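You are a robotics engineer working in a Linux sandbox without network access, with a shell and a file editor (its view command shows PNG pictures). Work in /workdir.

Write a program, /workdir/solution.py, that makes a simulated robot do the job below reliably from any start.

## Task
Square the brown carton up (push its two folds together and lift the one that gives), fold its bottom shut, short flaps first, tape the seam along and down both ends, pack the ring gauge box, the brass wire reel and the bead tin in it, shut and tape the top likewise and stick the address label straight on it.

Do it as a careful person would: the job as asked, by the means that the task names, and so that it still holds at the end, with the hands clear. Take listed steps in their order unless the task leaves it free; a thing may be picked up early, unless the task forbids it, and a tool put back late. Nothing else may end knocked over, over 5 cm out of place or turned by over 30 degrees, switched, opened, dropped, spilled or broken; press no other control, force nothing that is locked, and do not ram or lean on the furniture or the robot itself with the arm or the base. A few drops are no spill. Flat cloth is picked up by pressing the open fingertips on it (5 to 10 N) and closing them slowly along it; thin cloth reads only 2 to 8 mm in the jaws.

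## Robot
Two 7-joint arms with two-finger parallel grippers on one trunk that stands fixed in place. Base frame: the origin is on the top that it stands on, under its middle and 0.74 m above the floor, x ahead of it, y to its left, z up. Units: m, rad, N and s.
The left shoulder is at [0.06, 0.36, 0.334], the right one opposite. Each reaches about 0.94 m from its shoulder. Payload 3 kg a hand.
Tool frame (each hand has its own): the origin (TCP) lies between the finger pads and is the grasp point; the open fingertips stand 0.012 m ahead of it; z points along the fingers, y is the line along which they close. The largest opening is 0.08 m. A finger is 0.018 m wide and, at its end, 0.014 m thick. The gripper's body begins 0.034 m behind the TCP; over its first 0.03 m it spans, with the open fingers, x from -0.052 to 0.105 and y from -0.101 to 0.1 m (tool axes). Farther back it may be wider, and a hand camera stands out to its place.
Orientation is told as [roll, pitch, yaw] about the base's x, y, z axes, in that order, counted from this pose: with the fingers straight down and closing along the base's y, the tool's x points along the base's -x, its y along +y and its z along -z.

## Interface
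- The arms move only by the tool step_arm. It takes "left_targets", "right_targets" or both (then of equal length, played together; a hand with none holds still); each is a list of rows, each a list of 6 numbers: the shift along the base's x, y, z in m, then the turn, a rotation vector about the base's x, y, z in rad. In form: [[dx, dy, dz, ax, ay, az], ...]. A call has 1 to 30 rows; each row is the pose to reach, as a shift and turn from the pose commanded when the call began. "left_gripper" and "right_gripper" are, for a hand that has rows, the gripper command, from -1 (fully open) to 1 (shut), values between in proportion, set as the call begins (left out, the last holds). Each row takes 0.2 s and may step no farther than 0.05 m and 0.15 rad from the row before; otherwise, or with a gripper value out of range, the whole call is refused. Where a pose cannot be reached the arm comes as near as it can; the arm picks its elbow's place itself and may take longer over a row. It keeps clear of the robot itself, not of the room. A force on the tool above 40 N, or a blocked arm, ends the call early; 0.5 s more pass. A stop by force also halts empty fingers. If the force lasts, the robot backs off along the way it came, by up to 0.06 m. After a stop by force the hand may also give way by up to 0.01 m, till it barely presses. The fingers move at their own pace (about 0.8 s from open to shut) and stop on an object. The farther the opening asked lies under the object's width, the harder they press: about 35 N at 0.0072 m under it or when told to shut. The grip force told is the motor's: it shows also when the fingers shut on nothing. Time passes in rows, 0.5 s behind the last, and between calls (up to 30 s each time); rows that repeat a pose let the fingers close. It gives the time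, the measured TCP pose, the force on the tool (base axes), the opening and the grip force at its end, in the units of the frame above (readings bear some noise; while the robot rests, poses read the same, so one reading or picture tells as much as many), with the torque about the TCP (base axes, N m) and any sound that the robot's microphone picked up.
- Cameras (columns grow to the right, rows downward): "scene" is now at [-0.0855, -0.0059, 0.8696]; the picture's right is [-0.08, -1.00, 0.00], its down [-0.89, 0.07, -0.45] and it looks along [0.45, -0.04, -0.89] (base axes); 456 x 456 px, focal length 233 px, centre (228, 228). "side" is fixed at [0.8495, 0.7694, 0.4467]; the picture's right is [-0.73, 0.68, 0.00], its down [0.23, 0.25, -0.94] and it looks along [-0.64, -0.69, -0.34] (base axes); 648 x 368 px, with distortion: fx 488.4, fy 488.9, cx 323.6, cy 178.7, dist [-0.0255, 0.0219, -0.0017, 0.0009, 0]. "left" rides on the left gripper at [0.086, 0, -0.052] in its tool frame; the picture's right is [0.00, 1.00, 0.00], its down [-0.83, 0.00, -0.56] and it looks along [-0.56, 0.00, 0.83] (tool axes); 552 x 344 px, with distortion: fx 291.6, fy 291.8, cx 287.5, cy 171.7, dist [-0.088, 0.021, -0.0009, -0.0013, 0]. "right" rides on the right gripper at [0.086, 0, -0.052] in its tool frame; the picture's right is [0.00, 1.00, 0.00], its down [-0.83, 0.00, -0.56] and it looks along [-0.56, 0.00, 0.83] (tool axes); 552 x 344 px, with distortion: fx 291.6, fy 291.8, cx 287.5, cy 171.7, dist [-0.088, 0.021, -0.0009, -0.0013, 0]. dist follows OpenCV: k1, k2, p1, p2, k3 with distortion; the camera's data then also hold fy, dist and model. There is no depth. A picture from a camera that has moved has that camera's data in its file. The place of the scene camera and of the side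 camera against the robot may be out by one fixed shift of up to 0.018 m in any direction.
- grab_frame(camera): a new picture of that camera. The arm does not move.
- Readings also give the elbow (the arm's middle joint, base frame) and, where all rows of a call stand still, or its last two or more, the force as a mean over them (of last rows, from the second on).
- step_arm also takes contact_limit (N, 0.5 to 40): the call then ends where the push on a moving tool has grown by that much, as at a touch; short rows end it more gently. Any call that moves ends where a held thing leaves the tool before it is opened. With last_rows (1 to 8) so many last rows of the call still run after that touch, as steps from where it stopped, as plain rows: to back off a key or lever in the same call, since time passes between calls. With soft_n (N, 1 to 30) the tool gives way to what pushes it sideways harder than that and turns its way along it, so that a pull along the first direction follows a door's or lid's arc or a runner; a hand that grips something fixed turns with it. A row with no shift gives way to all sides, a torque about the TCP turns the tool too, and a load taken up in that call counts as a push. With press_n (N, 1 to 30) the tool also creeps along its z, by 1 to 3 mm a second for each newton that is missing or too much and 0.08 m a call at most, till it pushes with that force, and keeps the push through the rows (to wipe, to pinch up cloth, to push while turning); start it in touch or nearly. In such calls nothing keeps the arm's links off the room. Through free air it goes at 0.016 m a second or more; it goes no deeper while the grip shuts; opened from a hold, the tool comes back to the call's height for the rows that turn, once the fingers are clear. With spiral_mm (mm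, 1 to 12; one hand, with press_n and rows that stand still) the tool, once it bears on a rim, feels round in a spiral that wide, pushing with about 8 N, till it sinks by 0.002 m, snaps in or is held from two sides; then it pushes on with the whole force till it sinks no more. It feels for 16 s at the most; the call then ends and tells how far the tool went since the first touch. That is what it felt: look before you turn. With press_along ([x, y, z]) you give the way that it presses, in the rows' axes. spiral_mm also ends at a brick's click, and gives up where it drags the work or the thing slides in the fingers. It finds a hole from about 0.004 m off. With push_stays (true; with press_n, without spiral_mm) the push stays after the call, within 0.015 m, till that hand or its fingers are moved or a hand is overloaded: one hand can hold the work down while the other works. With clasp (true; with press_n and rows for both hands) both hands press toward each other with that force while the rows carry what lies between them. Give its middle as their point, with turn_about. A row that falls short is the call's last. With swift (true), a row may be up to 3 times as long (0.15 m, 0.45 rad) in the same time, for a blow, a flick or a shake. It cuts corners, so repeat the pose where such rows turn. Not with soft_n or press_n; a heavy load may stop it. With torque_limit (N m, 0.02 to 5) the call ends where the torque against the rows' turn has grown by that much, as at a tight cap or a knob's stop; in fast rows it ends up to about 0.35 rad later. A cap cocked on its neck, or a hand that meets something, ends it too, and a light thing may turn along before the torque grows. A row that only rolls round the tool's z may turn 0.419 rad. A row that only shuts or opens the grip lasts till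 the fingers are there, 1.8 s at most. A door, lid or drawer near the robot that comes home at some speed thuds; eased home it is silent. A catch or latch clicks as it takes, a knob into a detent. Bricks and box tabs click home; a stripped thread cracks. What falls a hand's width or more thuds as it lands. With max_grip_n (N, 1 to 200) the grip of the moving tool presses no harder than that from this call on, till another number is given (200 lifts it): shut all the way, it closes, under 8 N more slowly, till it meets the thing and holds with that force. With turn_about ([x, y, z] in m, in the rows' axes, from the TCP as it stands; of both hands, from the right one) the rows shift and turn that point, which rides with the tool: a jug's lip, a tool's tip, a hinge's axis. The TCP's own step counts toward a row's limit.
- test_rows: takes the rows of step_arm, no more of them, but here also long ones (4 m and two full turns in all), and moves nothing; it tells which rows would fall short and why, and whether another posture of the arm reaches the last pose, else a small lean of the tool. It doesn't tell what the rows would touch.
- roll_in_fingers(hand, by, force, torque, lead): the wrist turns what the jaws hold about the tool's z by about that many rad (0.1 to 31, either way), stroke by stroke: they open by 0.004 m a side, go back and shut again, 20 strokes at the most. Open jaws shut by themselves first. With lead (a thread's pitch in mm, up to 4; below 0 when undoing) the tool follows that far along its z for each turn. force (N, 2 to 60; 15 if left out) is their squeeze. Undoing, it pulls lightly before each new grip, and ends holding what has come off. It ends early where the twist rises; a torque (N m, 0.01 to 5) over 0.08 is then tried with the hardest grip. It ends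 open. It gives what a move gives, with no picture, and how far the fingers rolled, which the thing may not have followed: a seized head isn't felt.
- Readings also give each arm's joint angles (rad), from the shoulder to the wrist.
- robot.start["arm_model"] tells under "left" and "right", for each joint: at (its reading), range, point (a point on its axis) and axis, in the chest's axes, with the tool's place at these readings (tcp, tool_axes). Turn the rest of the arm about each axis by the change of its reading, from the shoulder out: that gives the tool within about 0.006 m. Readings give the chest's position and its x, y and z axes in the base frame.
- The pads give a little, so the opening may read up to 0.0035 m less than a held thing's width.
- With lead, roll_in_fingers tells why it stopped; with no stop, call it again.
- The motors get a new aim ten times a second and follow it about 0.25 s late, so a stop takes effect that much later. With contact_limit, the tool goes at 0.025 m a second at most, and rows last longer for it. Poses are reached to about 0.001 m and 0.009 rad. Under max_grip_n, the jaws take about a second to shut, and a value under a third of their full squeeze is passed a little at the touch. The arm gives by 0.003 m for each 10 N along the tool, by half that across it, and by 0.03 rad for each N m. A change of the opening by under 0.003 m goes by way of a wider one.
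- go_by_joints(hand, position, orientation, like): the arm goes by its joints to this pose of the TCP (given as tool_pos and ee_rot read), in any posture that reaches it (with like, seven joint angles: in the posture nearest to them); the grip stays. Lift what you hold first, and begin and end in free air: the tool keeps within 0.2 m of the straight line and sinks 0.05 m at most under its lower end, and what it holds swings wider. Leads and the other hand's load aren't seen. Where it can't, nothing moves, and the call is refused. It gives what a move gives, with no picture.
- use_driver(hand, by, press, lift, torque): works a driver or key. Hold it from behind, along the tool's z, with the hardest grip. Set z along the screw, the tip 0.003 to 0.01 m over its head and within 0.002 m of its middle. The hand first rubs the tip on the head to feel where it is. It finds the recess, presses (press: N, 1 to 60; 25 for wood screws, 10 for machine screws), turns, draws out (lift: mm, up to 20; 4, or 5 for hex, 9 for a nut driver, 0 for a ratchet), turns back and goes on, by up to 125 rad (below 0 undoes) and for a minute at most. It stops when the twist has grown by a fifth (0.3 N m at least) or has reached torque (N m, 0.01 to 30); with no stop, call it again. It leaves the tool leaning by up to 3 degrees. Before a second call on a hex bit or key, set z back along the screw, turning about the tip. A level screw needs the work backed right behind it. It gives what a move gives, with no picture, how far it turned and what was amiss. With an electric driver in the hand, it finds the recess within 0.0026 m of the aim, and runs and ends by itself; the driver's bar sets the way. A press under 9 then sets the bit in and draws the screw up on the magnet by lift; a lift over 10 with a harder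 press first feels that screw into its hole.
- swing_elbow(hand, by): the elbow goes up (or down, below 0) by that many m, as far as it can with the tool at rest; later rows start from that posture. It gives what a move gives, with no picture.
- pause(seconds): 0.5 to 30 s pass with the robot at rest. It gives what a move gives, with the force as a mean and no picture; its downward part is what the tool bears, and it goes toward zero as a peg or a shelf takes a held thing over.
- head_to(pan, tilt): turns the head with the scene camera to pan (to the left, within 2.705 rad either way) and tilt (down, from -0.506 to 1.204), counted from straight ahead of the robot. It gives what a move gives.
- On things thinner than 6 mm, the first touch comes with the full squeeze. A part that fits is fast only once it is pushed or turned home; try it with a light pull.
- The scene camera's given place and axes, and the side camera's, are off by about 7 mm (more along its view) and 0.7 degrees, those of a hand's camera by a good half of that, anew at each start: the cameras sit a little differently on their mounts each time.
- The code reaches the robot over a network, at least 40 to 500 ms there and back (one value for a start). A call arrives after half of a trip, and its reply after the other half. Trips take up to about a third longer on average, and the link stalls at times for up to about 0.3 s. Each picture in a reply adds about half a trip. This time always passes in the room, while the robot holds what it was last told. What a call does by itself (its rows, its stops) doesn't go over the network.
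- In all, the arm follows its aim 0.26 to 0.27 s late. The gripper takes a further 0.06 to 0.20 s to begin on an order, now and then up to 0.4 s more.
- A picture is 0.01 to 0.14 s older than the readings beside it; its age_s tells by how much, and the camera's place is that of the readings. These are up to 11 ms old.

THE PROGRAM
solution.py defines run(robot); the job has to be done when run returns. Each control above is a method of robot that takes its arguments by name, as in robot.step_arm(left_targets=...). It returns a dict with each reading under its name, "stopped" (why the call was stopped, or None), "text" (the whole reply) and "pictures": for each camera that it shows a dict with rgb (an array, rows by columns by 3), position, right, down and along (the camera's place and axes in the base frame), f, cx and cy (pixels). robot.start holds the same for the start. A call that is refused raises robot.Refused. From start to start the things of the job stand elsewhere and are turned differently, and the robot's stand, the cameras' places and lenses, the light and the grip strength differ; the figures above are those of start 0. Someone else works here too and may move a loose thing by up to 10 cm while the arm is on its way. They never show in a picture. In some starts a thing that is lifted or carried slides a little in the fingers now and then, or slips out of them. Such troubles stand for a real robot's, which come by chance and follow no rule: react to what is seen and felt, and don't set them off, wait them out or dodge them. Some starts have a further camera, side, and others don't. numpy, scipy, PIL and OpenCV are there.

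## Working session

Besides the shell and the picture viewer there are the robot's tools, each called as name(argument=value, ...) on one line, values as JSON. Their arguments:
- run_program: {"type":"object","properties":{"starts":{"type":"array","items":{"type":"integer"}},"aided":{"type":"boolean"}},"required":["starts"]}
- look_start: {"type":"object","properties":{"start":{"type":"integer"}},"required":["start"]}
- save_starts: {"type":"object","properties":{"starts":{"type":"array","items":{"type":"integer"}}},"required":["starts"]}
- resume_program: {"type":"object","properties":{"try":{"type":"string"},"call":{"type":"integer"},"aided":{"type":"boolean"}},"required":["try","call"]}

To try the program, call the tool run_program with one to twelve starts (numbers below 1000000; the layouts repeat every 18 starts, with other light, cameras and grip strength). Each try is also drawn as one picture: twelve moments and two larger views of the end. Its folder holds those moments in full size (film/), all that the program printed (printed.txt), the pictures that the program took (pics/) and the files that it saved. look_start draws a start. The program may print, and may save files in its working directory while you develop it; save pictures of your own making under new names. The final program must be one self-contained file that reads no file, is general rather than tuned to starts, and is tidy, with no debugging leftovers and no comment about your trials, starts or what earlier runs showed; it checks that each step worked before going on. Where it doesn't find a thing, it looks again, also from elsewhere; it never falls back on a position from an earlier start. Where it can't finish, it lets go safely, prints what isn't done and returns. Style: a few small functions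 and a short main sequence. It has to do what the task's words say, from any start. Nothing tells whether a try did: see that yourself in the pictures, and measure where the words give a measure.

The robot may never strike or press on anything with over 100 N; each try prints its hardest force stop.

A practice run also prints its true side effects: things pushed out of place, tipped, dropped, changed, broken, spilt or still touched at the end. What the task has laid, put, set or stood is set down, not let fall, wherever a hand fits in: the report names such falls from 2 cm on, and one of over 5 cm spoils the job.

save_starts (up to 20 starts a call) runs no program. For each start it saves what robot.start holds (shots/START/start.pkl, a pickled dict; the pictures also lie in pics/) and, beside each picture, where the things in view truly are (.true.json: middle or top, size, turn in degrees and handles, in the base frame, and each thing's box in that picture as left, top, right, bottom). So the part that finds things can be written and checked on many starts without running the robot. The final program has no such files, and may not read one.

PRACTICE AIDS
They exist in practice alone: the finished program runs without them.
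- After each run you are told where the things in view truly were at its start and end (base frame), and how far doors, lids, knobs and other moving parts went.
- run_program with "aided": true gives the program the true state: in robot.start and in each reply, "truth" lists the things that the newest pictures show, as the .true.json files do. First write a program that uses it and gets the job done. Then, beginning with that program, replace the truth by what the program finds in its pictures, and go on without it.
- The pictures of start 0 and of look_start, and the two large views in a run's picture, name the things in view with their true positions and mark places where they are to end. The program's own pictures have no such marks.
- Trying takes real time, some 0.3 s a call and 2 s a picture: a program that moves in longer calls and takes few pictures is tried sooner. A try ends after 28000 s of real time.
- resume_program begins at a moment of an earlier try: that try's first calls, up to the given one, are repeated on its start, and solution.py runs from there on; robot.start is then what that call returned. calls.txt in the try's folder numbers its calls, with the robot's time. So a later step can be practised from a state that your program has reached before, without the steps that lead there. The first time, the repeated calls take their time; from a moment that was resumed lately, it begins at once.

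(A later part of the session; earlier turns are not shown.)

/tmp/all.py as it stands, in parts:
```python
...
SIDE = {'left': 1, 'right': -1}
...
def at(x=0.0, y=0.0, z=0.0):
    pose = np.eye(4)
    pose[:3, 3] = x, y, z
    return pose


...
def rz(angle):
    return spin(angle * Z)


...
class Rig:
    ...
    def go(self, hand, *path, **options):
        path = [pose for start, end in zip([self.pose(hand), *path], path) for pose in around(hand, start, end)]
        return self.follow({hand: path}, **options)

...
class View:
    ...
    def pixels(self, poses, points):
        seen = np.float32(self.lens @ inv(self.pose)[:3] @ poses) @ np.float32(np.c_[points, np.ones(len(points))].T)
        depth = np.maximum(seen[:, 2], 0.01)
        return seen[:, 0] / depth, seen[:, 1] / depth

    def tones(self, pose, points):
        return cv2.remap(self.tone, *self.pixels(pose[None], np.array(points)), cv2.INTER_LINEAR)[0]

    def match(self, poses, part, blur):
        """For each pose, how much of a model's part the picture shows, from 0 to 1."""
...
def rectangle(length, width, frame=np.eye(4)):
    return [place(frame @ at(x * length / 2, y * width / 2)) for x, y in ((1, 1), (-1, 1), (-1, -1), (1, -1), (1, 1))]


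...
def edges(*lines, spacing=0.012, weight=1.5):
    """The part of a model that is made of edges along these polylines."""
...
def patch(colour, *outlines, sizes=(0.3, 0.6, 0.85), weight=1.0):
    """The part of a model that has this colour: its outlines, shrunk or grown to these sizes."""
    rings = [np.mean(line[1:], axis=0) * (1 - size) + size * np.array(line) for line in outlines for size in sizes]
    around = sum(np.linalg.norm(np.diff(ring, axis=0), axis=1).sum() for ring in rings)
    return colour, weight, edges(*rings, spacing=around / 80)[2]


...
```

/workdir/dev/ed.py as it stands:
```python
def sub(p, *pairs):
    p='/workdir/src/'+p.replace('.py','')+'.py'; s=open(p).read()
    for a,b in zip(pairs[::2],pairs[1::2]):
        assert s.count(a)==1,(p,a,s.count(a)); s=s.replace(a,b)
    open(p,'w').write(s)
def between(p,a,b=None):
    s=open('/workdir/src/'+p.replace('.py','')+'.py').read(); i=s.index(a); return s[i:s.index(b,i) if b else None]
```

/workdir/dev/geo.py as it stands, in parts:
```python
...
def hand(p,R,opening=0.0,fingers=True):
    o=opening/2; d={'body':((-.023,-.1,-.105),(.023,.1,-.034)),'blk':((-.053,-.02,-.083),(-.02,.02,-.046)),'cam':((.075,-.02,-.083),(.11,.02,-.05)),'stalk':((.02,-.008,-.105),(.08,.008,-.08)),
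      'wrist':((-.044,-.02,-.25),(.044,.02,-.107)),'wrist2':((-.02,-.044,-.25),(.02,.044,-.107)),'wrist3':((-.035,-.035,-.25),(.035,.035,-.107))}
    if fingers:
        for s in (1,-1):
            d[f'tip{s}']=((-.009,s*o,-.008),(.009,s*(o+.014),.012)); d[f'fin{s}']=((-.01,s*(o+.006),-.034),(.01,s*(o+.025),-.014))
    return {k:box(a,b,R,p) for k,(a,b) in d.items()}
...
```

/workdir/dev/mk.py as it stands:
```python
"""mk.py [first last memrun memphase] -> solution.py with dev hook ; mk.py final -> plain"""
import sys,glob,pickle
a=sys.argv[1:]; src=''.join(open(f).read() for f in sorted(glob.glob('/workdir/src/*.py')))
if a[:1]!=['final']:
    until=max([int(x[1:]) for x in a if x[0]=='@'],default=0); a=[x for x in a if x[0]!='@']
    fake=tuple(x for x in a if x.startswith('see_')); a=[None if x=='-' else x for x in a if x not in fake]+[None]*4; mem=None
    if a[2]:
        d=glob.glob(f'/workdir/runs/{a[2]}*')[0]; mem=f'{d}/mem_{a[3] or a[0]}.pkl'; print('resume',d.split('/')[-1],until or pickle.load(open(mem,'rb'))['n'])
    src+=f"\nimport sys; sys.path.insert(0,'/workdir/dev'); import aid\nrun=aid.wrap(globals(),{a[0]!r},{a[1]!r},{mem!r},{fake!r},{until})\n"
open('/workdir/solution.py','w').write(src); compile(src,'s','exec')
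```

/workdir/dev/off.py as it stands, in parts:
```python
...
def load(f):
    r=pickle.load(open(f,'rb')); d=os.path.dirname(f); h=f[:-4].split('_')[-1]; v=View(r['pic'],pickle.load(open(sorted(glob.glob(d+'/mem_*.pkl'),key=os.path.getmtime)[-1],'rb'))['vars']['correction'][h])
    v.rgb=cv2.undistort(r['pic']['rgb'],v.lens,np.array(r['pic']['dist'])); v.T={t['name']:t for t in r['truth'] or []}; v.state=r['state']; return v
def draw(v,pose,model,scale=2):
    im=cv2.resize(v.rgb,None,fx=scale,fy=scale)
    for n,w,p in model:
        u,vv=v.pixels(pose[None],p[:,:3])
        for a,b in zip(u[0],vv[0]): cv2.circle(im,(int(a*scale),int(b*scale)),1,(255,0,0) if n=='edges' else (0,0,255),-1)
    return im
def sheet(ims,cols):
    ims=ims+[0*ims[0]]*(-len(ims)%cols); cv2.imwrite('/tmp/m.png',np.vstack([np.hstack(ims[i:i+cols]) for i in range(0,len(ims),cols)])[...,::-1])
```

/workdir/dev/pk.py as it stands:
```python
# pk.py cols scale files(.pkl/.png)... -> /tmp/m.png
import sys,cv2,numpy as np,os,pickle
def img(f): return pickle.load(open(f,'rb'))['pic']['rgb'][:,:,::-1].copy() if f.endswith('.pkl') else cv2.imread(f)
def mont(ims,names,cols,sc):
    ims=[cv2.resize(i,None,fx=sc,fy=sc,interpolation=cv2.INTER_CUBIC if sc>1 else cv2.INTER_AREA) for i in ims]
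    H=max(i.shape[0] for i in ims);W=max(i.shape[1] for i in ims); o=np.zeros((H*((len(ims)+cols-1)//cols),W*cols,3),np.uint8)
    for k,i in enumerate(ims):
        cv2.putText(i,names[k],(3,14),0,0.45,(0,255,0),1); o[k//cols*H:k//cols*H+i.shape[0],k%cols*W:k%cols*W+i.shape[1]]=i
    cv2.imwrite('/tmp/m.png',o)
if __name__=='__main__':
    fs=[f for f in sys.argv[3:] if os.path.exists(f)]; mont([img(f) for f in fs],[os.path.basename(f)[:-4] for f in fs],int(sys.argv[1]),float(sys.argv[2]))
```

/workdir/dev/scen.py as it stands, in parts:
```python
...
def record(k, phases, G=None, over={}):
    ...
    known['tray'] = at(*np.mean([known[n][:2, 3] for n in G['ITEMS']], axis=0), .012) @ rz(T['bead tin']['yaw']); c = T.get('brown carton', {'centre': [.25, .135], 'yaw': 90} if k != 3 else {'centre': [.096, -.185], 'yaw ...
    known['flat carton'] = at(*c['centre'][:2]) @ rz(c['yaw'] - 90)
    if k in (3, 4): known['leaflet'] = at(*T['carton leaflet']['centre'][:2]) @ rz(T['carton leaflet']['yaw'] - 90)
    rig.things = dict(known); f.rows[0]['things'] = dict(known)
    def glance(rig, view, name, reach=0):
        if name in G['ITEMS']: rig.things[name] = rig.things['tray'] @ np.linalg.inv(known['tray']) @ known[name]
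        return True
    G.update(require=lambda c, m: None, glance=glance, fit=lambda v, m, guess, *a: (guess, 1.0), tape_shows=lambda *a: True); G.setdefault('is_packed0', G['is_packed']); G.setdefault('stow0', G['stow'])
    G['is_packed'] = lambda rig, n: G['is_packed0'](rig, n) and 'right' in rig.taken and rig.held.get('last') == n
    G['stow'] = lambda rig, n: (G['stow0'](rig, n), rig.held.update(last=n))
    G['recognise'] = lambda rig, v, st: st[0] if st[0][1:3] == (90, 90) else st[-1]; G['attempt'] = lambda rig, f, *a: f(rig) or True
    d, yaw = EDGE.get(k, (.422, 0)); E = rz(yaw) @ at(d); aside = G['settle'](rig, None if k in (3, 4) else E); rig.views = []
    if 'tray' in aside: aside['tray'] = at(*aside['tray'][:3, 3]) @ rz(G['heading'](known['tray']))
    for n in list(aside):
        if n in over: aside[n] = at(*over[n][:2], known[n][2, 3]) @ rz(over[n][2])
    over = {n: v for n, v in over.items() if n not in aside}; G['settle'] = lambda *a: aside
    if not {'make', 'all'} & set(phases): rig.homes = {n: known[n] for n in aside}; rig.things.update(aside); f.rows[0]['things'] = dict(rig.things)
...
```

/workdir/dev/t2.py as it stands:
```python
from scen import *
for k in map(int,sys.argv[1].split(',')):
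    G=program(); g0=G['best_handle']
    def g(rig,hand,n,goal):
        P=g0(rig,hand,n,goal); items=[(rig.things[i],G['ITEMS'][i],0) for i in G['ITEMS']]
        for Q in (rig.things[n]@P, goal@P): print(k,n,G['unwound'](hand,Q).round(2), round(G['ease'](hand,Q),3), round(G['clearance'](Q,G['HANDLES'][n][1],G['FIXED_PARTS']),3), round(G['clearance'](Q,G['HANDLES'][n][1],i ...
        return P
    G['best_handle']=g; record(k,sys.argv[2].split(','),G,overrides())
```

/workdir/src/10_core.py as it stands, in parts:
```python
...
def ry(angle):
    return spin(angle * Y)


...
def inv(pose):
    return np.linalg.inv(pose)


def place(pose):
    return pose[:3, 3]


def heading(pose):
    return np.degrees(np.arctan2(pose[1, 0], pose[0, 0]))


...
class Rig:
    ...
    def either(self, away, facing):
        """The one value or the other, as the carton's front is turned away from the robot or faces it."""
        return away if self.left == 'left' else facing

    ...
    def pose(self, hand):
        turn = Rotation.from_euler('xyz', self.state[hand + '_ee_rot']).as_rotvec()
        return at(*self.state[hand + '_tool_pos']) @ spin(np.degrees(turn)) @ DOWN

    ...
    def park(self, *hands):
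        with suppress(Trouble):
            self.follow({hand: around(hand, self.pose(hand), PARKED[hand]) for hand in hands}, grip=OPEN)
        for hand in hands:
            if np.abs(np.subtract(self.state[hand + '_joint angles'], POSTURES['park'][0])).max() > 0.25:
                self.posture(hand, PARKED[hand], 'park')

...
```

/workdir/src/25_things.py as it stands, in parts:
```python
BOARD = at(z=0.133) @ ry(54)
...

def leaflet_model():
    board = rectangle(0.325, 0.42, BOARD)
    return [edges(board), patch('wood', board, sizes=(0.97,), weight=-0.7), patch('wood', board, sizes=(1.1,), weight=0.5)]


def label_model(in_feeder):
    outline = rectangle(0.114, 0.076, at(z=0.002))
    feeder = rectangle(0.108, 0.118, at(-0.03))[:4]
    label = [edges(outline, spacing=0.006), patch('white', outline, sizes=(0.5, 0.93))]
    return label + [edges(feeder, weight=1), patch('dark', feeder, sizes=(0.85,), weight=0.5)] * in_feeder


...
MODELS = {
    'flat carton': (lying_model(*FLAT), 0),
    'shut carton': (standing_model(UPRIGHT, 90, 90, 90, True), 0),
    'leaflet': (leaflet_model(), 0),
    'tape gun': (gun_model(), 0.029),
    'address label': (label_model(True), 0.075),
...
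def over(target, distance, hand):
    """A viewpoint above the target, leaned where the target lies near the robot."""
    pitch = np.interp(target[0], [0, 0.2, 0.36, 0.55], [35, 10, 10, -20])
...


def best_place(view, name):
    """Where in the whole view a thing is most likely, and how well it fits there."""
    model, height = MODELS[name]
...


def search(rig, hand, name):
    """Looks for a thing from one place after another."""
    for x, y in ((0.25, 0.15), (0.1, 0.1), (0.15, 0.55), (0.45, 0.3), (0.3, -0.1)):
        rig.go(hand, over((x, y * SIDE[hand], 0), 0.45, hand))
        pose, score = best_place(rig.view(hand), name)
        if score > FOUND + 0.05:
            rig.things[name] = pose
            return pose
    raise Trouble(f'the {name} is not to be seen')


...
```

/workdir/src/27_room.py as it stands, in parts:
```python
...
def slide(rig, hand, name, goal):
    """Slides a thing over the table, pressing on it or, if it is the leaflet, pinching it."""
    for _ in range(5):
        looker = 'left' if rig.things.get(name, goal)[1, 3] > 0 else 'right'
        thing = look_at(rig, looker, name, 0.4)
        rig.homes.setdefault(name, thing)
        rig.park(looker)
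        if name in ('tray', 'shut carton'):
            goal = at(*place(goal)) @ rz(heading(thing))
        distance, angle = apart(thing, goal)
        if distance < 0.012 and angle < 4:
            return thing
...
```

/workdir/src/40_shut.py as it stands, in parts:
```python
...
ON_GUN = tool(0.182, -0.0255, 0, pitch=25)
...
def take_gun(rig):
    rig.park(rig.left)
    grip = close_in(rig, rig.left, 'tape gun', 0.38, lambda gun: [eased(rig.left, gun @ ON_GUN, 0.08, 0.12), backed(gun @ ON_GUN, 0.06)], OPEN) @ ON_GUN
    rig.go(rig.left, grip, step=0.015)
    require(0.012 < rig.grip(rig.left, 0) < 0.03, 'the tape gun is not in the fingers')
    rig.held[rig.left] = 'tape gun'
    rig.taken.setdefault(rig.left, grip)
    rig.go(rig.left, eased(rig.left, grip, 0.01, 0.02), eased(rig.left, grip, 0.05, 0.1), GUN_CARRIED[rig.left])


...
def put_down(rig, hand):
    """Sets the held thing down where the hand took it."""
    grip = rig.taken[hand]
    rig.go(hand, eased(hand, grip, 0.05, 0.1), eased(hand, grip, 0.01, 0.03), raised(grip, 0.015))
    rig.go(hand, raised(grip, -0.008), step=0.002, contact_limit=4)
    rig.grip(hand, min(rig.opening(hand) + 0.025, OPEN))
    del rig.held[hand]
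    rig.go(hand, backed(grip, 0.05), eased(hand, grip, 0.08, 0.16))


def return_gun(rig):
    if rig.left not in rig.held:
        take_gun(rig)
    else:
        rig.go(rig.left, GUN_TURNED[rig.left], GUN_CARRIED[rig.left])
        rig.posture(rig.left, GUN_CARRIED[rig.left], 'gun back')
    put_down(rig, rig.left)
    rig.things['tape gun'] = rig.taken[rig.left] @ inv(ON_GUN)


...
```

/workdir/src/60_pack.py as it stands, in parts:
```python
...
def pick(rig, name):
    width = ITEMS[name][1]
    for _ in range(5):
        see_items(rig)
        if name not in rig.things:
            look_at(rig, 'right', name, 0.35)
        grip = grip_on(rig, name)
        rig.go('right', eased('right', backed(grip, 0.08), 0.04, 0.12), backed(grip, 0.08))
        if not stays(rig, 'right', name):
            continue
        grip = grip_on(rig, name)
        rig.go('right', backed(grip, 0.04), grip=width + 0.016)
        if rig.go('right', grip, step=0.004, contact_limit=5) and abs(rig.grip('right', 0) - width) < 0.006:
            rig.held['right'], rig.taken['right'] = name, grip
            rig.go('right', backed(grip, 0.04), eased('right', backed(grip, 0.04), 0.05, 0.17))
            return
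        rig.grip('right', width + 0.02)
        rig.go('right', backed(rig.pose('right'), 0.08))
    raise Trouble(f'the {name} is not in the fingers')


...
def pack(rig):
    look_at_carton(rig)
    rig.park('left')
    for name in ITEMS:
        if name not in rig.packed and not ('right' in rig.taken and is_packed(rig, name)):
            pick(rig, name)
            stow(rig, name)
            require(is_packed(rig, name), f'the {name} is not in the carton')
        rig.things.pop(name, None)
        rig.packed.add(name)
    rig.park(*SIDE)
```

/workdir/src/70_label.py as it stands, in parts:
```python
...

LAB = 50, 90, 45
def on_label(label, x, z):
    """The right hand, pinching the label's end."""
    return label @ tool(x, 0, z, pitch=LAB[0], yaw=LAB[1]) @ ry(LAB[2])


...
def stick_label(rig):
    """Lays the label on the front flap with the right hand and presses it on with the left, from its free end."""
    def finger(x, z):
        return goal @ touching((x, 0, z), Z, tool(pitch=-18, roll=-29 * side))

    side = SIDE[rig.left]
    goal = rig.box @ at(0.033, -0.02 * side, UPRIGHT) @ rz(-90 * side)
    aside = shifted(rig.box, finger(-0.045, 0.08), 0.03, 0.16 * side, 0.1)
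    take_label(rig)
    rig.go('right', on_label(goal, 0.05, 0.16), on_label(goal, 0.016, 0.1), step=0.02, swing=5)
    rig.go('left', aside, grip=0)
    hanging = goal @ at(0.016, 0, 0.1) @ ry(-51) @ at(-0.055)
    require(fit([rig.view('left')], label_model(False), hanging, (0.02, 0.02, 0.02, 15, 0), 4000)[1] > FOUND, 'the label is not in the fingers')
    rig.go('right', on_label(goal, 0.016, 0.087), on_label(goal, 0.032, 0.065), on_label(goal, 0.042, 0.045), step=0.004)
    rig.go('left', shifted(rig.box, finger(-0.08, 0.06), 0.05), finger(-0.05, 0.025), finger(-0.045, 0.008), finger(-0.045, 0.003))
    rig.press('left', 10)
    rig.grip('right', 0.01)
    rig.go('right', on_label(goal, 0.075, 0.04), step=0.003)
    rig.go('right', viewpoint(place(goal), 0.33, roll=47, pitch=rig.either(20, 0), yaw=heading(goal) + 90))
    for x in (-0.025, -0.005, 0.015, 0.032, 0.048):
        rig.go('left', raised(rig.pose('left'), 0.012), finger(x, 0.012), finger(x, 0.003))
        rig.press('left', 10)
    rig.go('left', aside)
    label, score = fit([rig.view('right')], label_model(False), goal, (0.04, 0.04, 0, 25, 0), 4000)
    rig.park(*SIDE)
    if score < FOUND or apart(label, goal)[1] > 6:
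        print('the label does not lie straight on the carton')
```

```bash
cd /workdir/dev; python - <<'E'
s=open('/workdir/src/70_label.py').read()
s=s.replace("LAB = 50, 90, 45\n","").replace("pitch=LAB[0], yaw=LAB[1]) @ ry(LAB[2])","pitch=50, yaw=90) @ ry(rig.either(45, 0))").replace("on_label(","on_label(rig, ")
open('/workdir/src/70_label.py','w').write(s)
E
python scen.py 3,4 all | cut -c1-250| sed 's/\[.*\] //' | grep -v "jump=[0-9.]*$" ;  python scen.py 0,11,13 all | cut -c1-250| sed 's/\[.*\] //'
```

```text
3 park R env=-0.054@slide:slid+20
3 park L arms=0.034@slide:slid+16 cross=-0.010@slide:slid+16
3 picking R arms=0.034@slide:slid+16 cross=-0.010@slide:slid+16
3 park L sv=0.037@stand_up:stan+10
3 taping R arms=0.039@tape_seam:tape+31
3 beside the gun L arms=0.039@tape_seam:tape+31
3 park L lim4=0.071@lay_down:lay_+16
3 park L sv=0.037@stand_up:stan+10
3 park L cross=-0.004@pick:pick+12
3 picking R pole=-0.002@pick:pick+12
3 picking R pole=-0.019@pick:pick+7 cross=-0.004@pick:pick+12
3 taping R lim4=0.078@tape_seam:tape+36
3 beside the gun L arms=-0.080@put_down:put_+3 cross=-0.059@put_down:put_+3
3 gun back R pole=-0.074@put_down:put_+4 arms=-0.080@put_down:put_+3 cross=-0.059@put_down:put_+3
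3 park L arms=-0.024@look_at:look+4 cross=-0.066@look_at:look+4
3 park R arms=-0.024@look_at:look+4 cross=-0.066@look_at:look+4
3 park R lim4=-0.306@slide:slid+25 sv=0.006@slide:slid+25 own=-0.046@slide:slid+25 pole=-0.059@slide:slid+25 env=-0.008@slide:slid+25 arms=-0.018@slide:slid+16 cross=0.005@slide:slid+16
3 park L arms=-0.018@slide:slid+16 cross=0.005@slide:slid+16
3 park L arms=0.035@slide:slid+26
3 picking R env=-0.025@slide:slid+16 arms=0.035@slide:slid+26
3 total 225.2
4 park R env=-0.053@slide:slid+20
4 park L env=-0.007@slide:slid+25
4 park L sv=0.037@stand_up:stan+10
4 taping R arms=0.039@tape_seam:tape+31
4 beside the gun L arms=0.039@tape_seam:tape+31
4 park L lim4=0.071@lay_down:lay_+16
4 park L sv=0.037@stand_up:stan+10
4 park L cross=-0.011@pick:pick+12
4 picking R cross=-0.011@pick:pick+12
4 taping R lim4=0.078@tape_seam:tape+36
4 beside the gun L arms=-0.052@put_down:put_+3 cross=-0.062@put_down:put_+3
4 gun back R pole=-0.061@put_down:put_+4 arms=-0.052@put_down:put_+3 cross=-0.062@put_down:put_+3
4 park L arms=0.004@look_at:look+4 cross=-0.060@look_at:look+4
4 park R arms=0.004@look_at:look+4 cross=-0.060@look_at:look+4
4 park R lim1=-0.731@slide:slid+26 sv=0.017@slide:slid+25 own=-0.086@slide:slid+25 pole=-0.047@slide:slid+25 env=0.007@slide:slid+25
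4 picking R env=-0.016@slide:slid+16
4 total 202.2
0 taping L arms=0.030@tape_seam:tape+33
0 beside the gun R pole=-0.033@hold_back_flap:hold+5 arms=0.030@tape_seam:tape+33
0 left end L lim1=0.050@park:park+311 err=-0.017@lay_down:lay_+25
0 taping L arms=0.042@tape_seam:tape+33
0 beside the gun R pole=-0.054@hold_back_flap:hold+5 arms=0.042@tape_seam:tape+33
0 total 59.0
11 taping L arms=0.036@tape_seam:tape+33
11 beside the gun R pole=-0.032@hold_back_flap:hold+5 arms=0.036@tape_seam:tape+33
11 left end L lim4=0.071@lay_down:lay_+26
11 picking R lim4=0.036@pick:pick+14
11 taping L arms=0.045@tape_seam:tape+33
11 beside the gun R pole=-0.053@hold_back_flap:hold+5 arms=0.045@tape_seam:tape+33
11 total 46.2
13 park L lim4=0.021@fold_short_flaps:fold+8
13 front flap L jump=2.3
13 park L lim4=0.030@close_in:clos+4
13 beside the gun R pole=-0.007@hold_back_flap:hold+5
13 gun back L lim4=0.036@put_down:put_+3
13 left end L lim4=0.040@lay_down:lay_+26
13 park R sv=0.042@splay_front_flap:spla+13
13 park L lim4=0.017@fold_short_flaps:fold+8
13 back flap R sv=0.042@fold_long_flaps:fold+29
13 park L lim4=0.030@close_in:clos+4
13 beside the gun R pole=-0.023@tape_seam:tape+37
13 gun back L lim4=0.036@put_down:put_+3
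13 total 46.9
```

```bash
cd /workdir/dev; python - <<'E'
from ed import *
sub('40_shut', "rig.taken.setdefault(rig.left, grip)", "rig.taken.setdefault('tape gun', grip)", "    grip = rig.taken[hand]\n", "    grip = rig.taken[rig.held[hand]]\n", "rig.taken[rig.left] @ inv(ON_GUN)", "rig.taken['tape gun'] @ inv(ON_GUN)")
sub('60_pack', "rig.held['right'], rig.taken['right'] = name, grip", "rig.held['right'], rig.taken[name] = name, grip", "not ('right' in rig.taken and is_packed", "not (name in rig.taken and is_packed")
s=open('scen.py').read().replace("'right' in rig.taken and ",""); open('scen.py','w').write(s)
E
python scen.py 3,4 put | cut -c1-250| sed 's/\[.*\] //' | grep -v "jump=[0-9.]*$"; python t2.py 3 put
```

```text
3 park L arms=0.034@slide:slid+26 cross=0.009@slide:slid+25
3 picking R arms=0.034@slide:slid+26 cross=0.009@slide:slid+25
3 total 4.6
4 total 1.6
3 shut carton [  0.52  -0.09   0.12   0.    -0.     0.   -70.  ] 0.081 0.355 0.396
3 shut carton [  0.28  -0.22   0.12   0.    -0.     0.   -70.  ] 0.081 0.089 0.302
3 leaflet [  0.62  -0.56   0.16 -90.    -0.     0.   126.  ] 0.079 0.405 0.603
3 leaflet [  0.53  -0.06   0.16 -90.    -0.     0.   126.  ] 0.08 0.359 0.348
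3 tape gun [  0.23  -0.61   0.07  12.68  27.19  -0.   -25.  ] 0.081 0.18 0.646
3 tape gun [  0.17  -0.57   0.07  27.19  12.68  -0.   -65.  ] 0.08 0.108 0.634
3 tray [ 0.12  0.14  0.02  7.19  6.95 -0.   44.  ] 0.08 0.028 0.005
3 tray [ 0.07  0.18  0.02  7.19  6.95 -0.   44.  ] 0.08 0.024 0.0
```

```bash
cd /workdir; python dev/mk.py; cp -r src /tmp/src_059
```

```text
(no output)
```

run_program(starts=[3,4], aided=true)

```text
start 3: the program ran to its end; ended at 125 s after 72 calls; force stops 1, the hardest at 40 N; side effects: none; picture: runs/059_start3/film.png
truly, at the start (base frame, m): ring gauge box middle [0.057, 0.128, 0.019], turned 179.0 degrees; brown carton inside top [0.051, -0.185, 0.079], turned -90.0 degrees; brass wire reel middle [0.101, 0.212, 0.017], turned 179.0 degrees; bead tin middle [0.015, 0.214, 0.018], turned 179.0 degrees; address label middle [0.27, 0.08, 0.075], turned -90.0 degrees; carton leaflet middle [0.516, -0.26, 0.133], turned -90.0 degrees; label feeder middle [0.296, 0.08, 0.038], turned -90.0 degrees; brown carton back top flap middle [0.185, -0.335, 0.011], turned to 0.0 degrees (shut 90.0, open 0.0)
truly, at the end (base frame, m): brown carton middle [0.096, -0.185, 0.002], turned -90.0 degrees; ring gauge box middle [0.057, 0.128, 0.019], turned 179.0 degrees; brown carton inside top [0.051, -0.185, 0.079], turned -90.0 degrees; brass wire reel middle [0.101, 0.212, 0.017], turned 179.0 degrees; bead tin middle [0.015, 0.214, 0.018], turned 179.0 degrees; address label middle [0.27, 0.08, 0.075], turned -90.0 degrees; carton leaflet middle [0.516, -0.26, 0.133], turned -90.0 degrees; folded purple t-shirt middle [0.241, 0.672, 0.031], turned -89.0 degrees; folded purple t-shirt middle [0.249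, 0.677, 0.01], turned -91.0 degrees; red tape gun middle [0.136, -0.59, 0.029], turned 10.0 degrees
truly, parts that move: brown carton back top flap turns from 90 (shut) to 0 (open) degrees: 0 at the start, 0 to 0 on the way, 0 at the end; brown carton front top flap turns from 90 (shut) to 0 (open) degrees: 0 at the start, 0 to 0 on the way, 0 at the end; brown carton left top flap turns from 90 (shut) to 0 (open) degrees: 0 at the start, 0 to 0 on the way, 0 at the end; brown carton left wall turns from 90 (shut) to 0 (open) degrees: 2 at the start, 2 to 2 on the way, 2 at the end; brown carton left bottom flap turns from 90 (shut) to 0 (open) degrees: 0 at the start, 0 to 0 on the way, 0 at the end; brown carton front bottom flap turns from 90 (shut) to 0 (open) degrees: 0 at the start, 0 to 0 on the way, 0 at the end; brown carton back wall turns from 90 (shut) to 0 (open) degrees: 178 at the start, 178 to 178 on the way, 178 at the end; brown carton right top flap turns from 90 (shut) to 0 (open) degrees: -0 at the start, -0 to -0 on the way, -0 at the end
survey@0 make@5 !! [15] make_room: the leaflet is not to be seen
!! [32] make_room: the leaflet is not to be seen
!! [48] make_room: the leaflet is not to be seen
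!! [64] make_room: the leaflet is not to be seen
FAILED at call 70: Trouble('gave up') require:37 <- run:86
   [72] final  box[0.057,0.128,0.019]/179/0 tin[0.015,0.214,0.018]/179/0 reel[0.101,0.212,0.017]/179/0 label[0.27,0.08,0.075]/-90/0 tin/179 ([0.096, -0.185, 0.002], -90.0, 0) ([0.051, -0.185, 0.079], -90.0)

start 4: the program ran to its end; ended at 125 s after 72 calls; force stops 0; side effects: none; picture: runs/059_start4/film.png
truly, at the start (base frame, m): brown carton middle [0.083, -0.171, 0.002], turned -103.0 degrees; ring gauge box middle [0.086, 0.197, 0.019], turned 1.0 degrees; brown carton inside top [0.04, -0.161, 0.079], turned -103.0 degrees; brass wire reel middle [0.046, 0.11, 0.017], turned 1.0 degrees; bead tin middle [0.132, 0.113, 0.018], turned 1.0 degrees; address label middle [0.25, 0.057, 0.075], turned -105.0 degrees; carton leaflet middle [0.513, -0.234, 0.133], turned -82.0 degrees; label feeder middle [0.275, 0.05, 0.038], turned -105.0 degrees; red tape gun middle [0.145, -0.546, 0.029], turned -3.0 degrees; brown carton back top flap middle [0.137, -0.337, 0.011], turned to 0.0 degrees (shut 90.0, open 0.0); brown carton front top flap middle [0.17, -0.19, 0.002], turned to 0.0 degrees (shut 90.0, open 0.0)
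truly, at the end (base frame, m): brown carton middle [0.083, -0.171, 0.002], turned -103.0 degrees; ring gauge box middle [0.086, 0.197, 0.019], turned 1.0 degrees; brown carton inside top [0.04, -0.161, 0.079], turned -103.0 degrees; brass wire reel middle [0.046, 0.11, 0.017], turned 1.0 degrees; bead tin middle [0.132, 0.113, 0.018], turned 1.0 degrees; address label middle [0.25, 0.057, 0.075], turned -105.0 degrees; carton leaflet middle [0.513, -0.234, 0.133], turned -82.0 degrees; folded purple t-shirt middle [0.24, 0.672, 0.031], turned -89.0 degrees; folded purple t-shirt middle [0.249, 0.677, 0.01], turned -91.0 degrees; red tape gun middle [0.145, -0.546, 0.029], turned -3.0 degrees
truly, parts that move: brown carton back top flap turns from 90 (shut) to 0 (open) degrees: 0 at the start, 0 to 0 on the way, 0 at the end; brown carton front top flap turns from 90 (shut) to 0 (open) degrees: 0 at the start, 0 to 0 on the way, 0 at the end; brown carton left top flap turns from 90 (shut) to 0 (open) degrees: 0 at the start, 0 to 0 on the way, 0 at the end; brown carton left wall turns from 90 (shut) to 0 (open) degrees: 2 at the start, 2 to 2 on the way, 2 at the end; brown carton left bottom flap turns from 90 (shut) to 0 (open) degrees: 0 at the start, 0 to 0 on the way, 0 at the end; brown carton front bottom flap turns from 90 (shut) to 0 (open) degrees: 0 at the start, 0 to 0 on the way, 0 at the end; brown carton back wall turns from 90 (shut) to 0 (open) degrees: 178 at the start, 178 to 178 on the way, 178 at the end; brown carton right top flap turns from 90 (shut) to 0 (open) degrees: -0 at the start, -0 to -0 on the way, -0 at the end
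survey@0 make@5 !! [15] make_room: the leaflet is not to be seen
!! [32] make_room: the leaflet is not to be seen
!! [48] make_room: the leaflet is not to be seen
!! [64] make_room: the leaflet is not to be seen
FAILED at call 70: Trouble('gave up') require:37 <- run:86
   [72] final  box[0.086,0.197,0.019]/1/0 tin[0.132,0.113,0.018]/1/0 reel[0.046,0.11,0.017]/1/0 label[0.25,0.057,0.075]/-105/0 tin/1 ([0.083, -0.171, 0.002], -103.0, 0) ([0.04, -0.161, 0.079], -103.0)
```

```bash
cd /workdir/runs; head -32 059_start3/log.txt | cut -c1-220; grep -n "above\|40" 059_start3/log.txt | grep -v "p=\[.*q=\[[^]]*\]  *$" | cut -c1-250 | head -5; cd ..; python dev/pk.py 3 1 $(ls runs/059_start3/p*.pkl | head -9)
```

```text
== survey
[1] st9 L p=[0.362 0.271 0.385] F=[-0.5 0.2 1.0] T=[0.1 0.0 0.0] o=0.0798 q=[0.2 -0.2 -0.0 2.2 0.2 2.0 0.2]  
[1] st9 R p=[0.3662 -0.2687 0.3839] F=[-0.5 -0.1 -0.3] T=[0.0 0.0 0.0] o=0.0802 q=[0.0 -0.2 0.1 2.1 0.2 2.0 0.2]  
[2] pic left
   fit survey  [0.344, 0.2712, 0.4813] yaw -89.5 shear 0.0 score 0.94
[3] pic right
   fit survey  [0.3463, -0.2662, 0.4782] yaw -90.5 shear -0.0 score 1.00
[4] pic left
[5] pic right
   fit best_place flat carton [0.1009, -0.0272, 0.0] yaw -180.0 shear 0.0 score 0.30
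   fit best_place flat carton [0.0906, -0.1864, 0.0] yaw -179.3 shear 0.0 score 0.54
   fit best_place tape gun [-0.0116, -0.0695, 0.029] yaw -267.2 shear -0.0 score 0.13
   fit best_place tape gun [0.2803, -0.6084, 0.029] yaw -170.4 shear -0.0 score 0.90
   fit best_place address label [0.2691, 0.0785, 0.075] yaw -180.1 shear 0.0 score 1.02
   fit best_place address label [0.2676, 0.082, 0.075] yaw -179.6 shear 0.0 score 0.62
   fit best_place tray [0.057, 0.1716, 0.012] yaw -180.6 shear -0.0 score 0.75
   fit best_place tray [0.0506, 0.1076, 0.012] yaw -185.5 shear 0.0 score 0.33
== make
   fit make_room  [0.4551, 0.0, 0.0] yaw -9.6 shear 0.0 score 0.14
-- slide
[6] st4 R p=[0.3564 -0.1503 0.3459] F=[-0.2 -0.6 -0.1] T=[-0.0 0.0 -0.0] o=0.0802 q=[0.1 -0.1 0.3 2.2 0.3 1.8 0.4]  
[7] pic right
   fit best_place leaflet [0.0276, -0.0411, 0.0] yaw -234.7 shear 0.0 score 0.20
[8] st3 R p=[0.2741 -0.1004 0.3153] F=[-0.3 0.4 -0.5] T=[-0.0 -0.0 0.0] o=0.0802 q=[0.2 -0.1 0.4 2.3 0.5 1.8 0.4]  
[9] pic right
   fit best_place leaflet [-0.0066, -0.0107, 0.0] yaw -245.5 shear 0.0 score 0.23
[10] st14 R p=[0.2897 -0.6094 0.3271] F=[1.2 -0.2 0.6] T=[0.0 -0.0 0.0] o=0.0802 q=[-0.3 -0.1 -0.3 2.2 -0.4 1.8 -0.6]  
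[11] pic right
   fit best_place leaflet [0.019, -0.7017, 0.0] yaw -180.0 shear 0.0 score 0.31
[12] st9 R p=[0.4659 -0.298 0.3572] F=[-0.6 0.4 -0.5] T=[-0.0 -0.0 0.0] o=0.0802 q=[0.0 -0.1 0.1 2.1 0.1 1.7 0.1]  
[13] pic right
   fit best_place leaflet [0.512, -0.2672, 0.0] yaw -180.0 shear -0.0 score 0.36
41:[19] st7 L p=[0.3898 0.2725 0.4087] F=[0.2 0.2 -0.2] T=[-0.0 -0.0 -0.0] o=0.0798 q=[0.2 -0.1 -0.0 2.0 0.1 2.1 0.2] stopped in row 6 (right hand): passed its limit at 40 N 
73:[40] pic right
```

View /tmp/m.png

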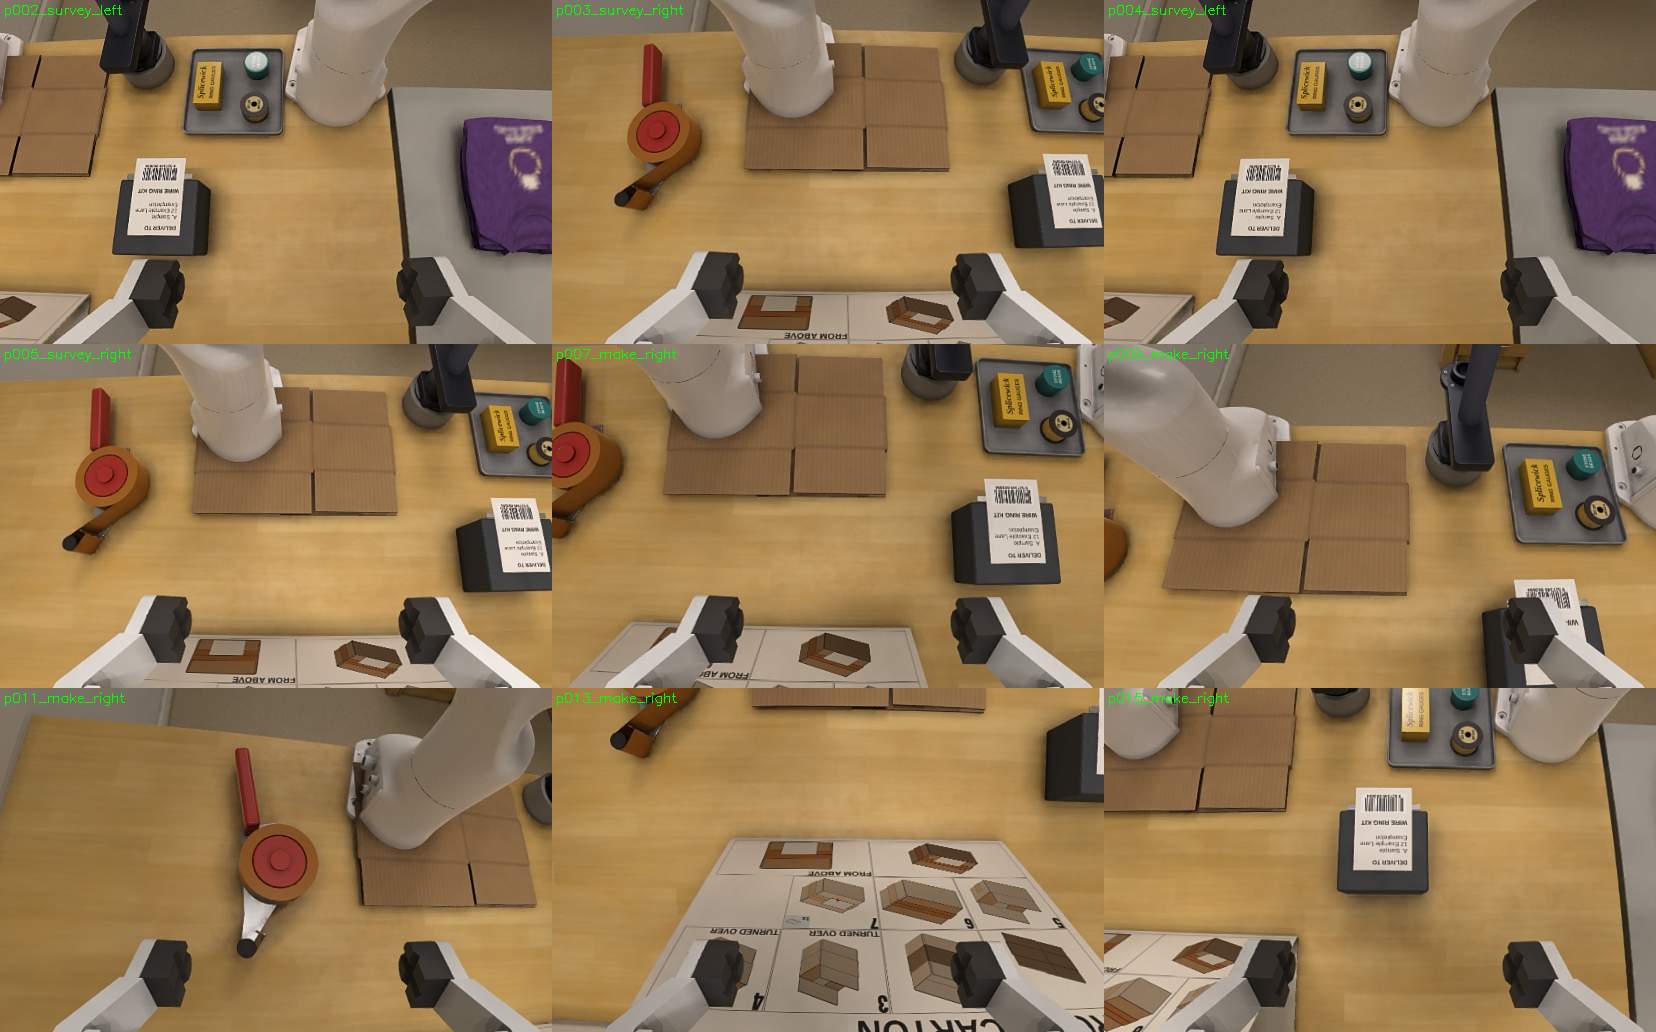

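```bash
cd /workdir/dev; cat off.py; python - <<'E'
from ed import *
sub('25_things', between('25_things', "def leaflet_model", "\n\ndef label_model"), '''def leaflet_model():
    """The lower half of its sloping board."""
    half = rectangle(0.16, 0.42, BOARD @ at(0.083))
    return [edges([half[1], half[0], half[3], half[2]]), patch('wood', half, sizes=(0.95,), weight=-0.7),
            ('wood', 0.7, edges(np.array(rectangle(0.18, 0.45, BOARD @ at(0.085)))[[1, 0, 3, 2]])[2])]
''', between('25_things', "def search", "        pose, score = best_place"), '''def search(rig, hand, name):
    """Looks for a thing from one place after another, keeping away from the other hand."""
    other = place(rig.pose('left' if hand == 'right' else 'right'))
    for x, y in ((0.45, 0.3), (0.25, 0.15), (0.1, 0.1), (0.15, 0.55), (0.5, 0.6), (0.3, -0.1)):
        lookout = over((x, y * SIDE[hand], 0), 0.45, hand)
        if np.linalg.norm((place(lookout) - other)[:2]) < 0.3:
            continue
        rig.go(hand, lookout)
''')
sub('27_room', """    for _ in range(5):
        looker =""", """    rig.park(*SIDE)
    for _ in range(5):
        looker =""", "-0.198", "-0.195")
E
cat > t3.py <<'E'
from off import *
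import sys
G=load()
for r in sys.argv[2:]:
    for f in sorted(glob.glob('/workdir/runs/'+r)):
        d=pickle.load(open(f,'rb')); v=G['View'](d['pic'],np.eye(4)); P,s=G['best_place'](v,sys.argv[1].replace('_',' ')); print(f.split('/',3)[-1],P[:3,3].round(3),round(G['heading'](P),1),round(s,2))
E
python t3.py leaflet '059_start[34]/p01[135]*' '059_start[34]/p00[579]*'
```

```text
"""offline helpers on stored runs"""
import glob,pickle,re,numpy as np,cv2,os
np.set_printoptions(precision=4,suppress=True,linewidth=200)
G={}; exec(compile(''.join(open(f).read() for f in sorted(glob.glob('/workdir/src/*.py'))),'src','exec'),G)
globals().update({k:v for k,v in G.items() if k[0]!='_'})
def mem(d,ph): return pickle.load(open(f'{d}/mem_{ph}.pkl','rb'))['vars']
def pics(d,ph,cam): return sorted(glob.glob(f'{d}/p*_{ph}_{cam}.pkl'))
def load(f):
    r=pickle.load(open(f,'rb')); d=os.path.dirname(f); h=f[:-4].split('_')[-1]; v=View(r['pic'],pickle.load(open(sorted(glob.glob(d+'/mem_*.pkl'),key=os.path.getmtime)[-1],'rb'))['vars']['correction'][h])
    v.rgb=cv2.undistort(r['pic']['rgb'],v.lens,np.array(r['pic']['dist'])); v.T={t['name']:t for t in r['truth'] or []}; v.state=r['state']; return v
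def draw(v,pose,model,scale=2):
    im=cv2.resize(v.rgb,None,fx=scale,fy=scale)
    for n,w,p in model:
        u,vv=v.pixels(pose[None],p[:,:3])
        for a,b in zip(u[0],vv[0]): cv2.circle(im,(int(a*scale),int(b*scale)),1,(255,0,0) if n=='edges' else (0,0,255),-1)
    return im
def sheet(ims,cols):
    ims=ims+[0*ims[0]]*(-len(ims)%cols); cv2.imwrite('/tmp/m.png',np.vstack([np.hstack(ims[i:i+cols]) for i in range(0,len(ims),cols)])[...,::-1])Traceback (most recent call last):
  File "/workdir/dev/t3.py", line 3, in <module>
    G=load()
TypeError: load() missing 1 required positional argument: 'f'
```

```bash
cd /workdir/dev; cat > t3.py <<'E'
from off import *
import sys
for r in sys.argv[2:]:
    for f in sorted(glob.glob('/workdir/runs/'+r)):
        v=load(f); P,s=best_place(v,sys.argv[1].replace('_',' ')); print(f.split('/',3)[-1],P[:3,3].round(3),round(heading(P),1),round(s,2))
E
python t3.py leaflet '059_start[34]/p01[135]*' '059_start[34]/p00[579]*'
```

```text
059_start3/p011_make_right.pkl [ 0.019 -0.677  0.   ] -179.4 0.53
059_start3/p013_make_right.pkl [ 0.512 -0.267  0.   ] -180.0 0.57
059_start3/p015_make_right.pkl [0.303 0.367 0.   ] 89.8 0.55
059_start4/p011_make_right.pkl [ 0.018 -0.679  0.   ] -179.8 0.52
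059_start4/p013_make_right.pkl [ 0.51  -0.244  0.   ] -172.3 0.65
059_start4/p015_make_right.pkl [0.341 0.549 0.   ] -90.6 0.54
059_start3/p005_survey_right.pkl [ 0.123 -0.215  0.   ] -1.1 0.43
059_start3/p007_make_right.pkl [ 0.514 -0.267  0.   ] 179.8 0.55
059_start3/p009_make_right.pkl [ 0.125 -0.292  0.   ] -0.1 0.42
059_start4/p005_survey_right.pkl [ 0.506 -0.215  0.   ] -172.0 0.52
059_start4/p007_make_right.pkl [ 0.087 -0.285  0.   ] -12.5 0.52
059_start4/p009_make_right.pkl [ 0.087 -0.278  0.   ] -13.1 0.47
```

```bash
cd /workdir/dev; python - <<'E'
from off import *
ims=[]
for f,P in (('059_start3/p013_make_right.pkl',at(.516,-.26)@rz(180)),('059_start4/p013_make_right.pkl',at(.513,-.234)@rz(188))):
    v=load('/workdir/runs/'+f); ims.append(draw(v,P,MODELS['leaflet'][0][:1],1.5))
    print(v.tones(P@BOARD,[(x,y,0) for x in (.15,.1,.05) for y in (-.19,.19,0)]).round(2))
sheet(ims,2)
E
```

```text
[[-0.14 -0.39  0.18]
 [-0.13 -0.38  0.06]
 [-0.13 -0.39  0.07]
 [-0.14 -0.4   0.19]
 [-0.13 -0.39  0.11]
 [-0.14 -0.4   0.17]
 [-0.05 -0.29 -0.3 ]
 [-0.13 -0.4   0.09]
 [-0.14 -0.4   0.17]]
[[-0.13 -0.38  0.16]
 [-0.12 -0.36  0.01]
 [-0.13 -0.37  0.02]
 [-0.14 -0.39  0.16]
 [-0.13 -0.36  0.01]
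 [-0.14 -0.37  0.04]
 [-0.07 -0.27 -0.27]
 [-0.13 -0.36 -0.02]
 [-0.14 -0.38  0.06]]
```

View /tmp/m.png

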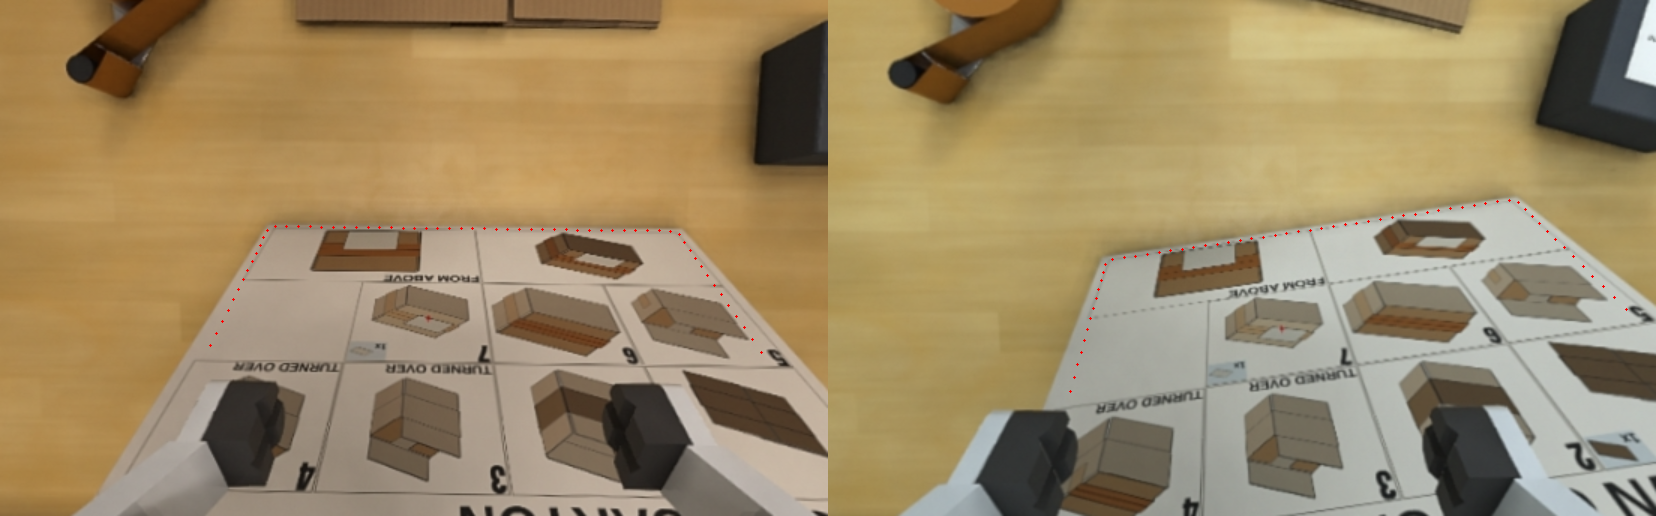

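```bash
cd /workdir/dev; python - <<'E'
from off import *
V=[(load(f'/workdir/runs/059_start{k}/{n}.pkl'),P) for k,P in ((3,at(.516,-.26)@rz(180)),(4,at(.513,-.234)@rz(188))) for n in ('p013_make_right','p007_make_right','p015_make_right','p004_survey_left')]
out=[]
for a in range(50,80,2):
  for x0 in np.arange(.085,.11,.002):
    for w in (.41,.42,.43):
      B=at(x0,0,.003)@ry(a); L=[[place(B@at(x,y)) for x,y in ((-.22,w/2),(0,w/2),(0,-w/2),(-.22,-w/2))]]; part=edges(*L)
      out.append((round(sum(v.match(P[None],part,.8)[0] for v,P in V),2),a,round(x0,3),w))
print(sorted(out,reverse=True)[:8])
E
```

```text
[(np.float32(3.31), 60, np.float64(0.099), 0.42), (np.float32(3.2), 62, np.float64(0.099), 0.42), (np.float32(3.11), 60, np.float64(0.101), 0.42), (np.float32(3.06), 58, np.float64(0.099), 0.43), (np.float32(2.96), 58, np.float64(0.099), 0.42), (np.float32(2.94), 64, np.float64(0.099), 0.42), (np.float32(2.9), 60, np.float64(0.099), 0.43), (np.float32(2.88), 56, np.float64(0.099), 0.43)]
```

```bash
cd /workdir/dev; python - <<'E'
from off import *
B=at(.099,0,.003)@ry(60); ims=[]
for f,P in (('059_start3/p013_make_right.pkl',at(.516,-.26)@rz(180)),('059_start4/p013_make_right.pkl',at(.513,-.234)@rz(188))):
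    v=load('/workdir/runs/'+f); xs,ys=np.meshgrid(np.arange(-.25,.0,.0005),np.arange(-.21,.21,.0005),indexing='ij')
    u,w=v.pixels((P@B)[None],np.c_[xs.ravel(),ys.ravel(),0*xs.ravel()]); ims.append(cv2.remap(v.rgb,u.reshape(xs.shape),w.reshape(xs.shape),cv2.INTER_LINEAR))
sheet(ims,2)
E
```

```text
(no output)
```

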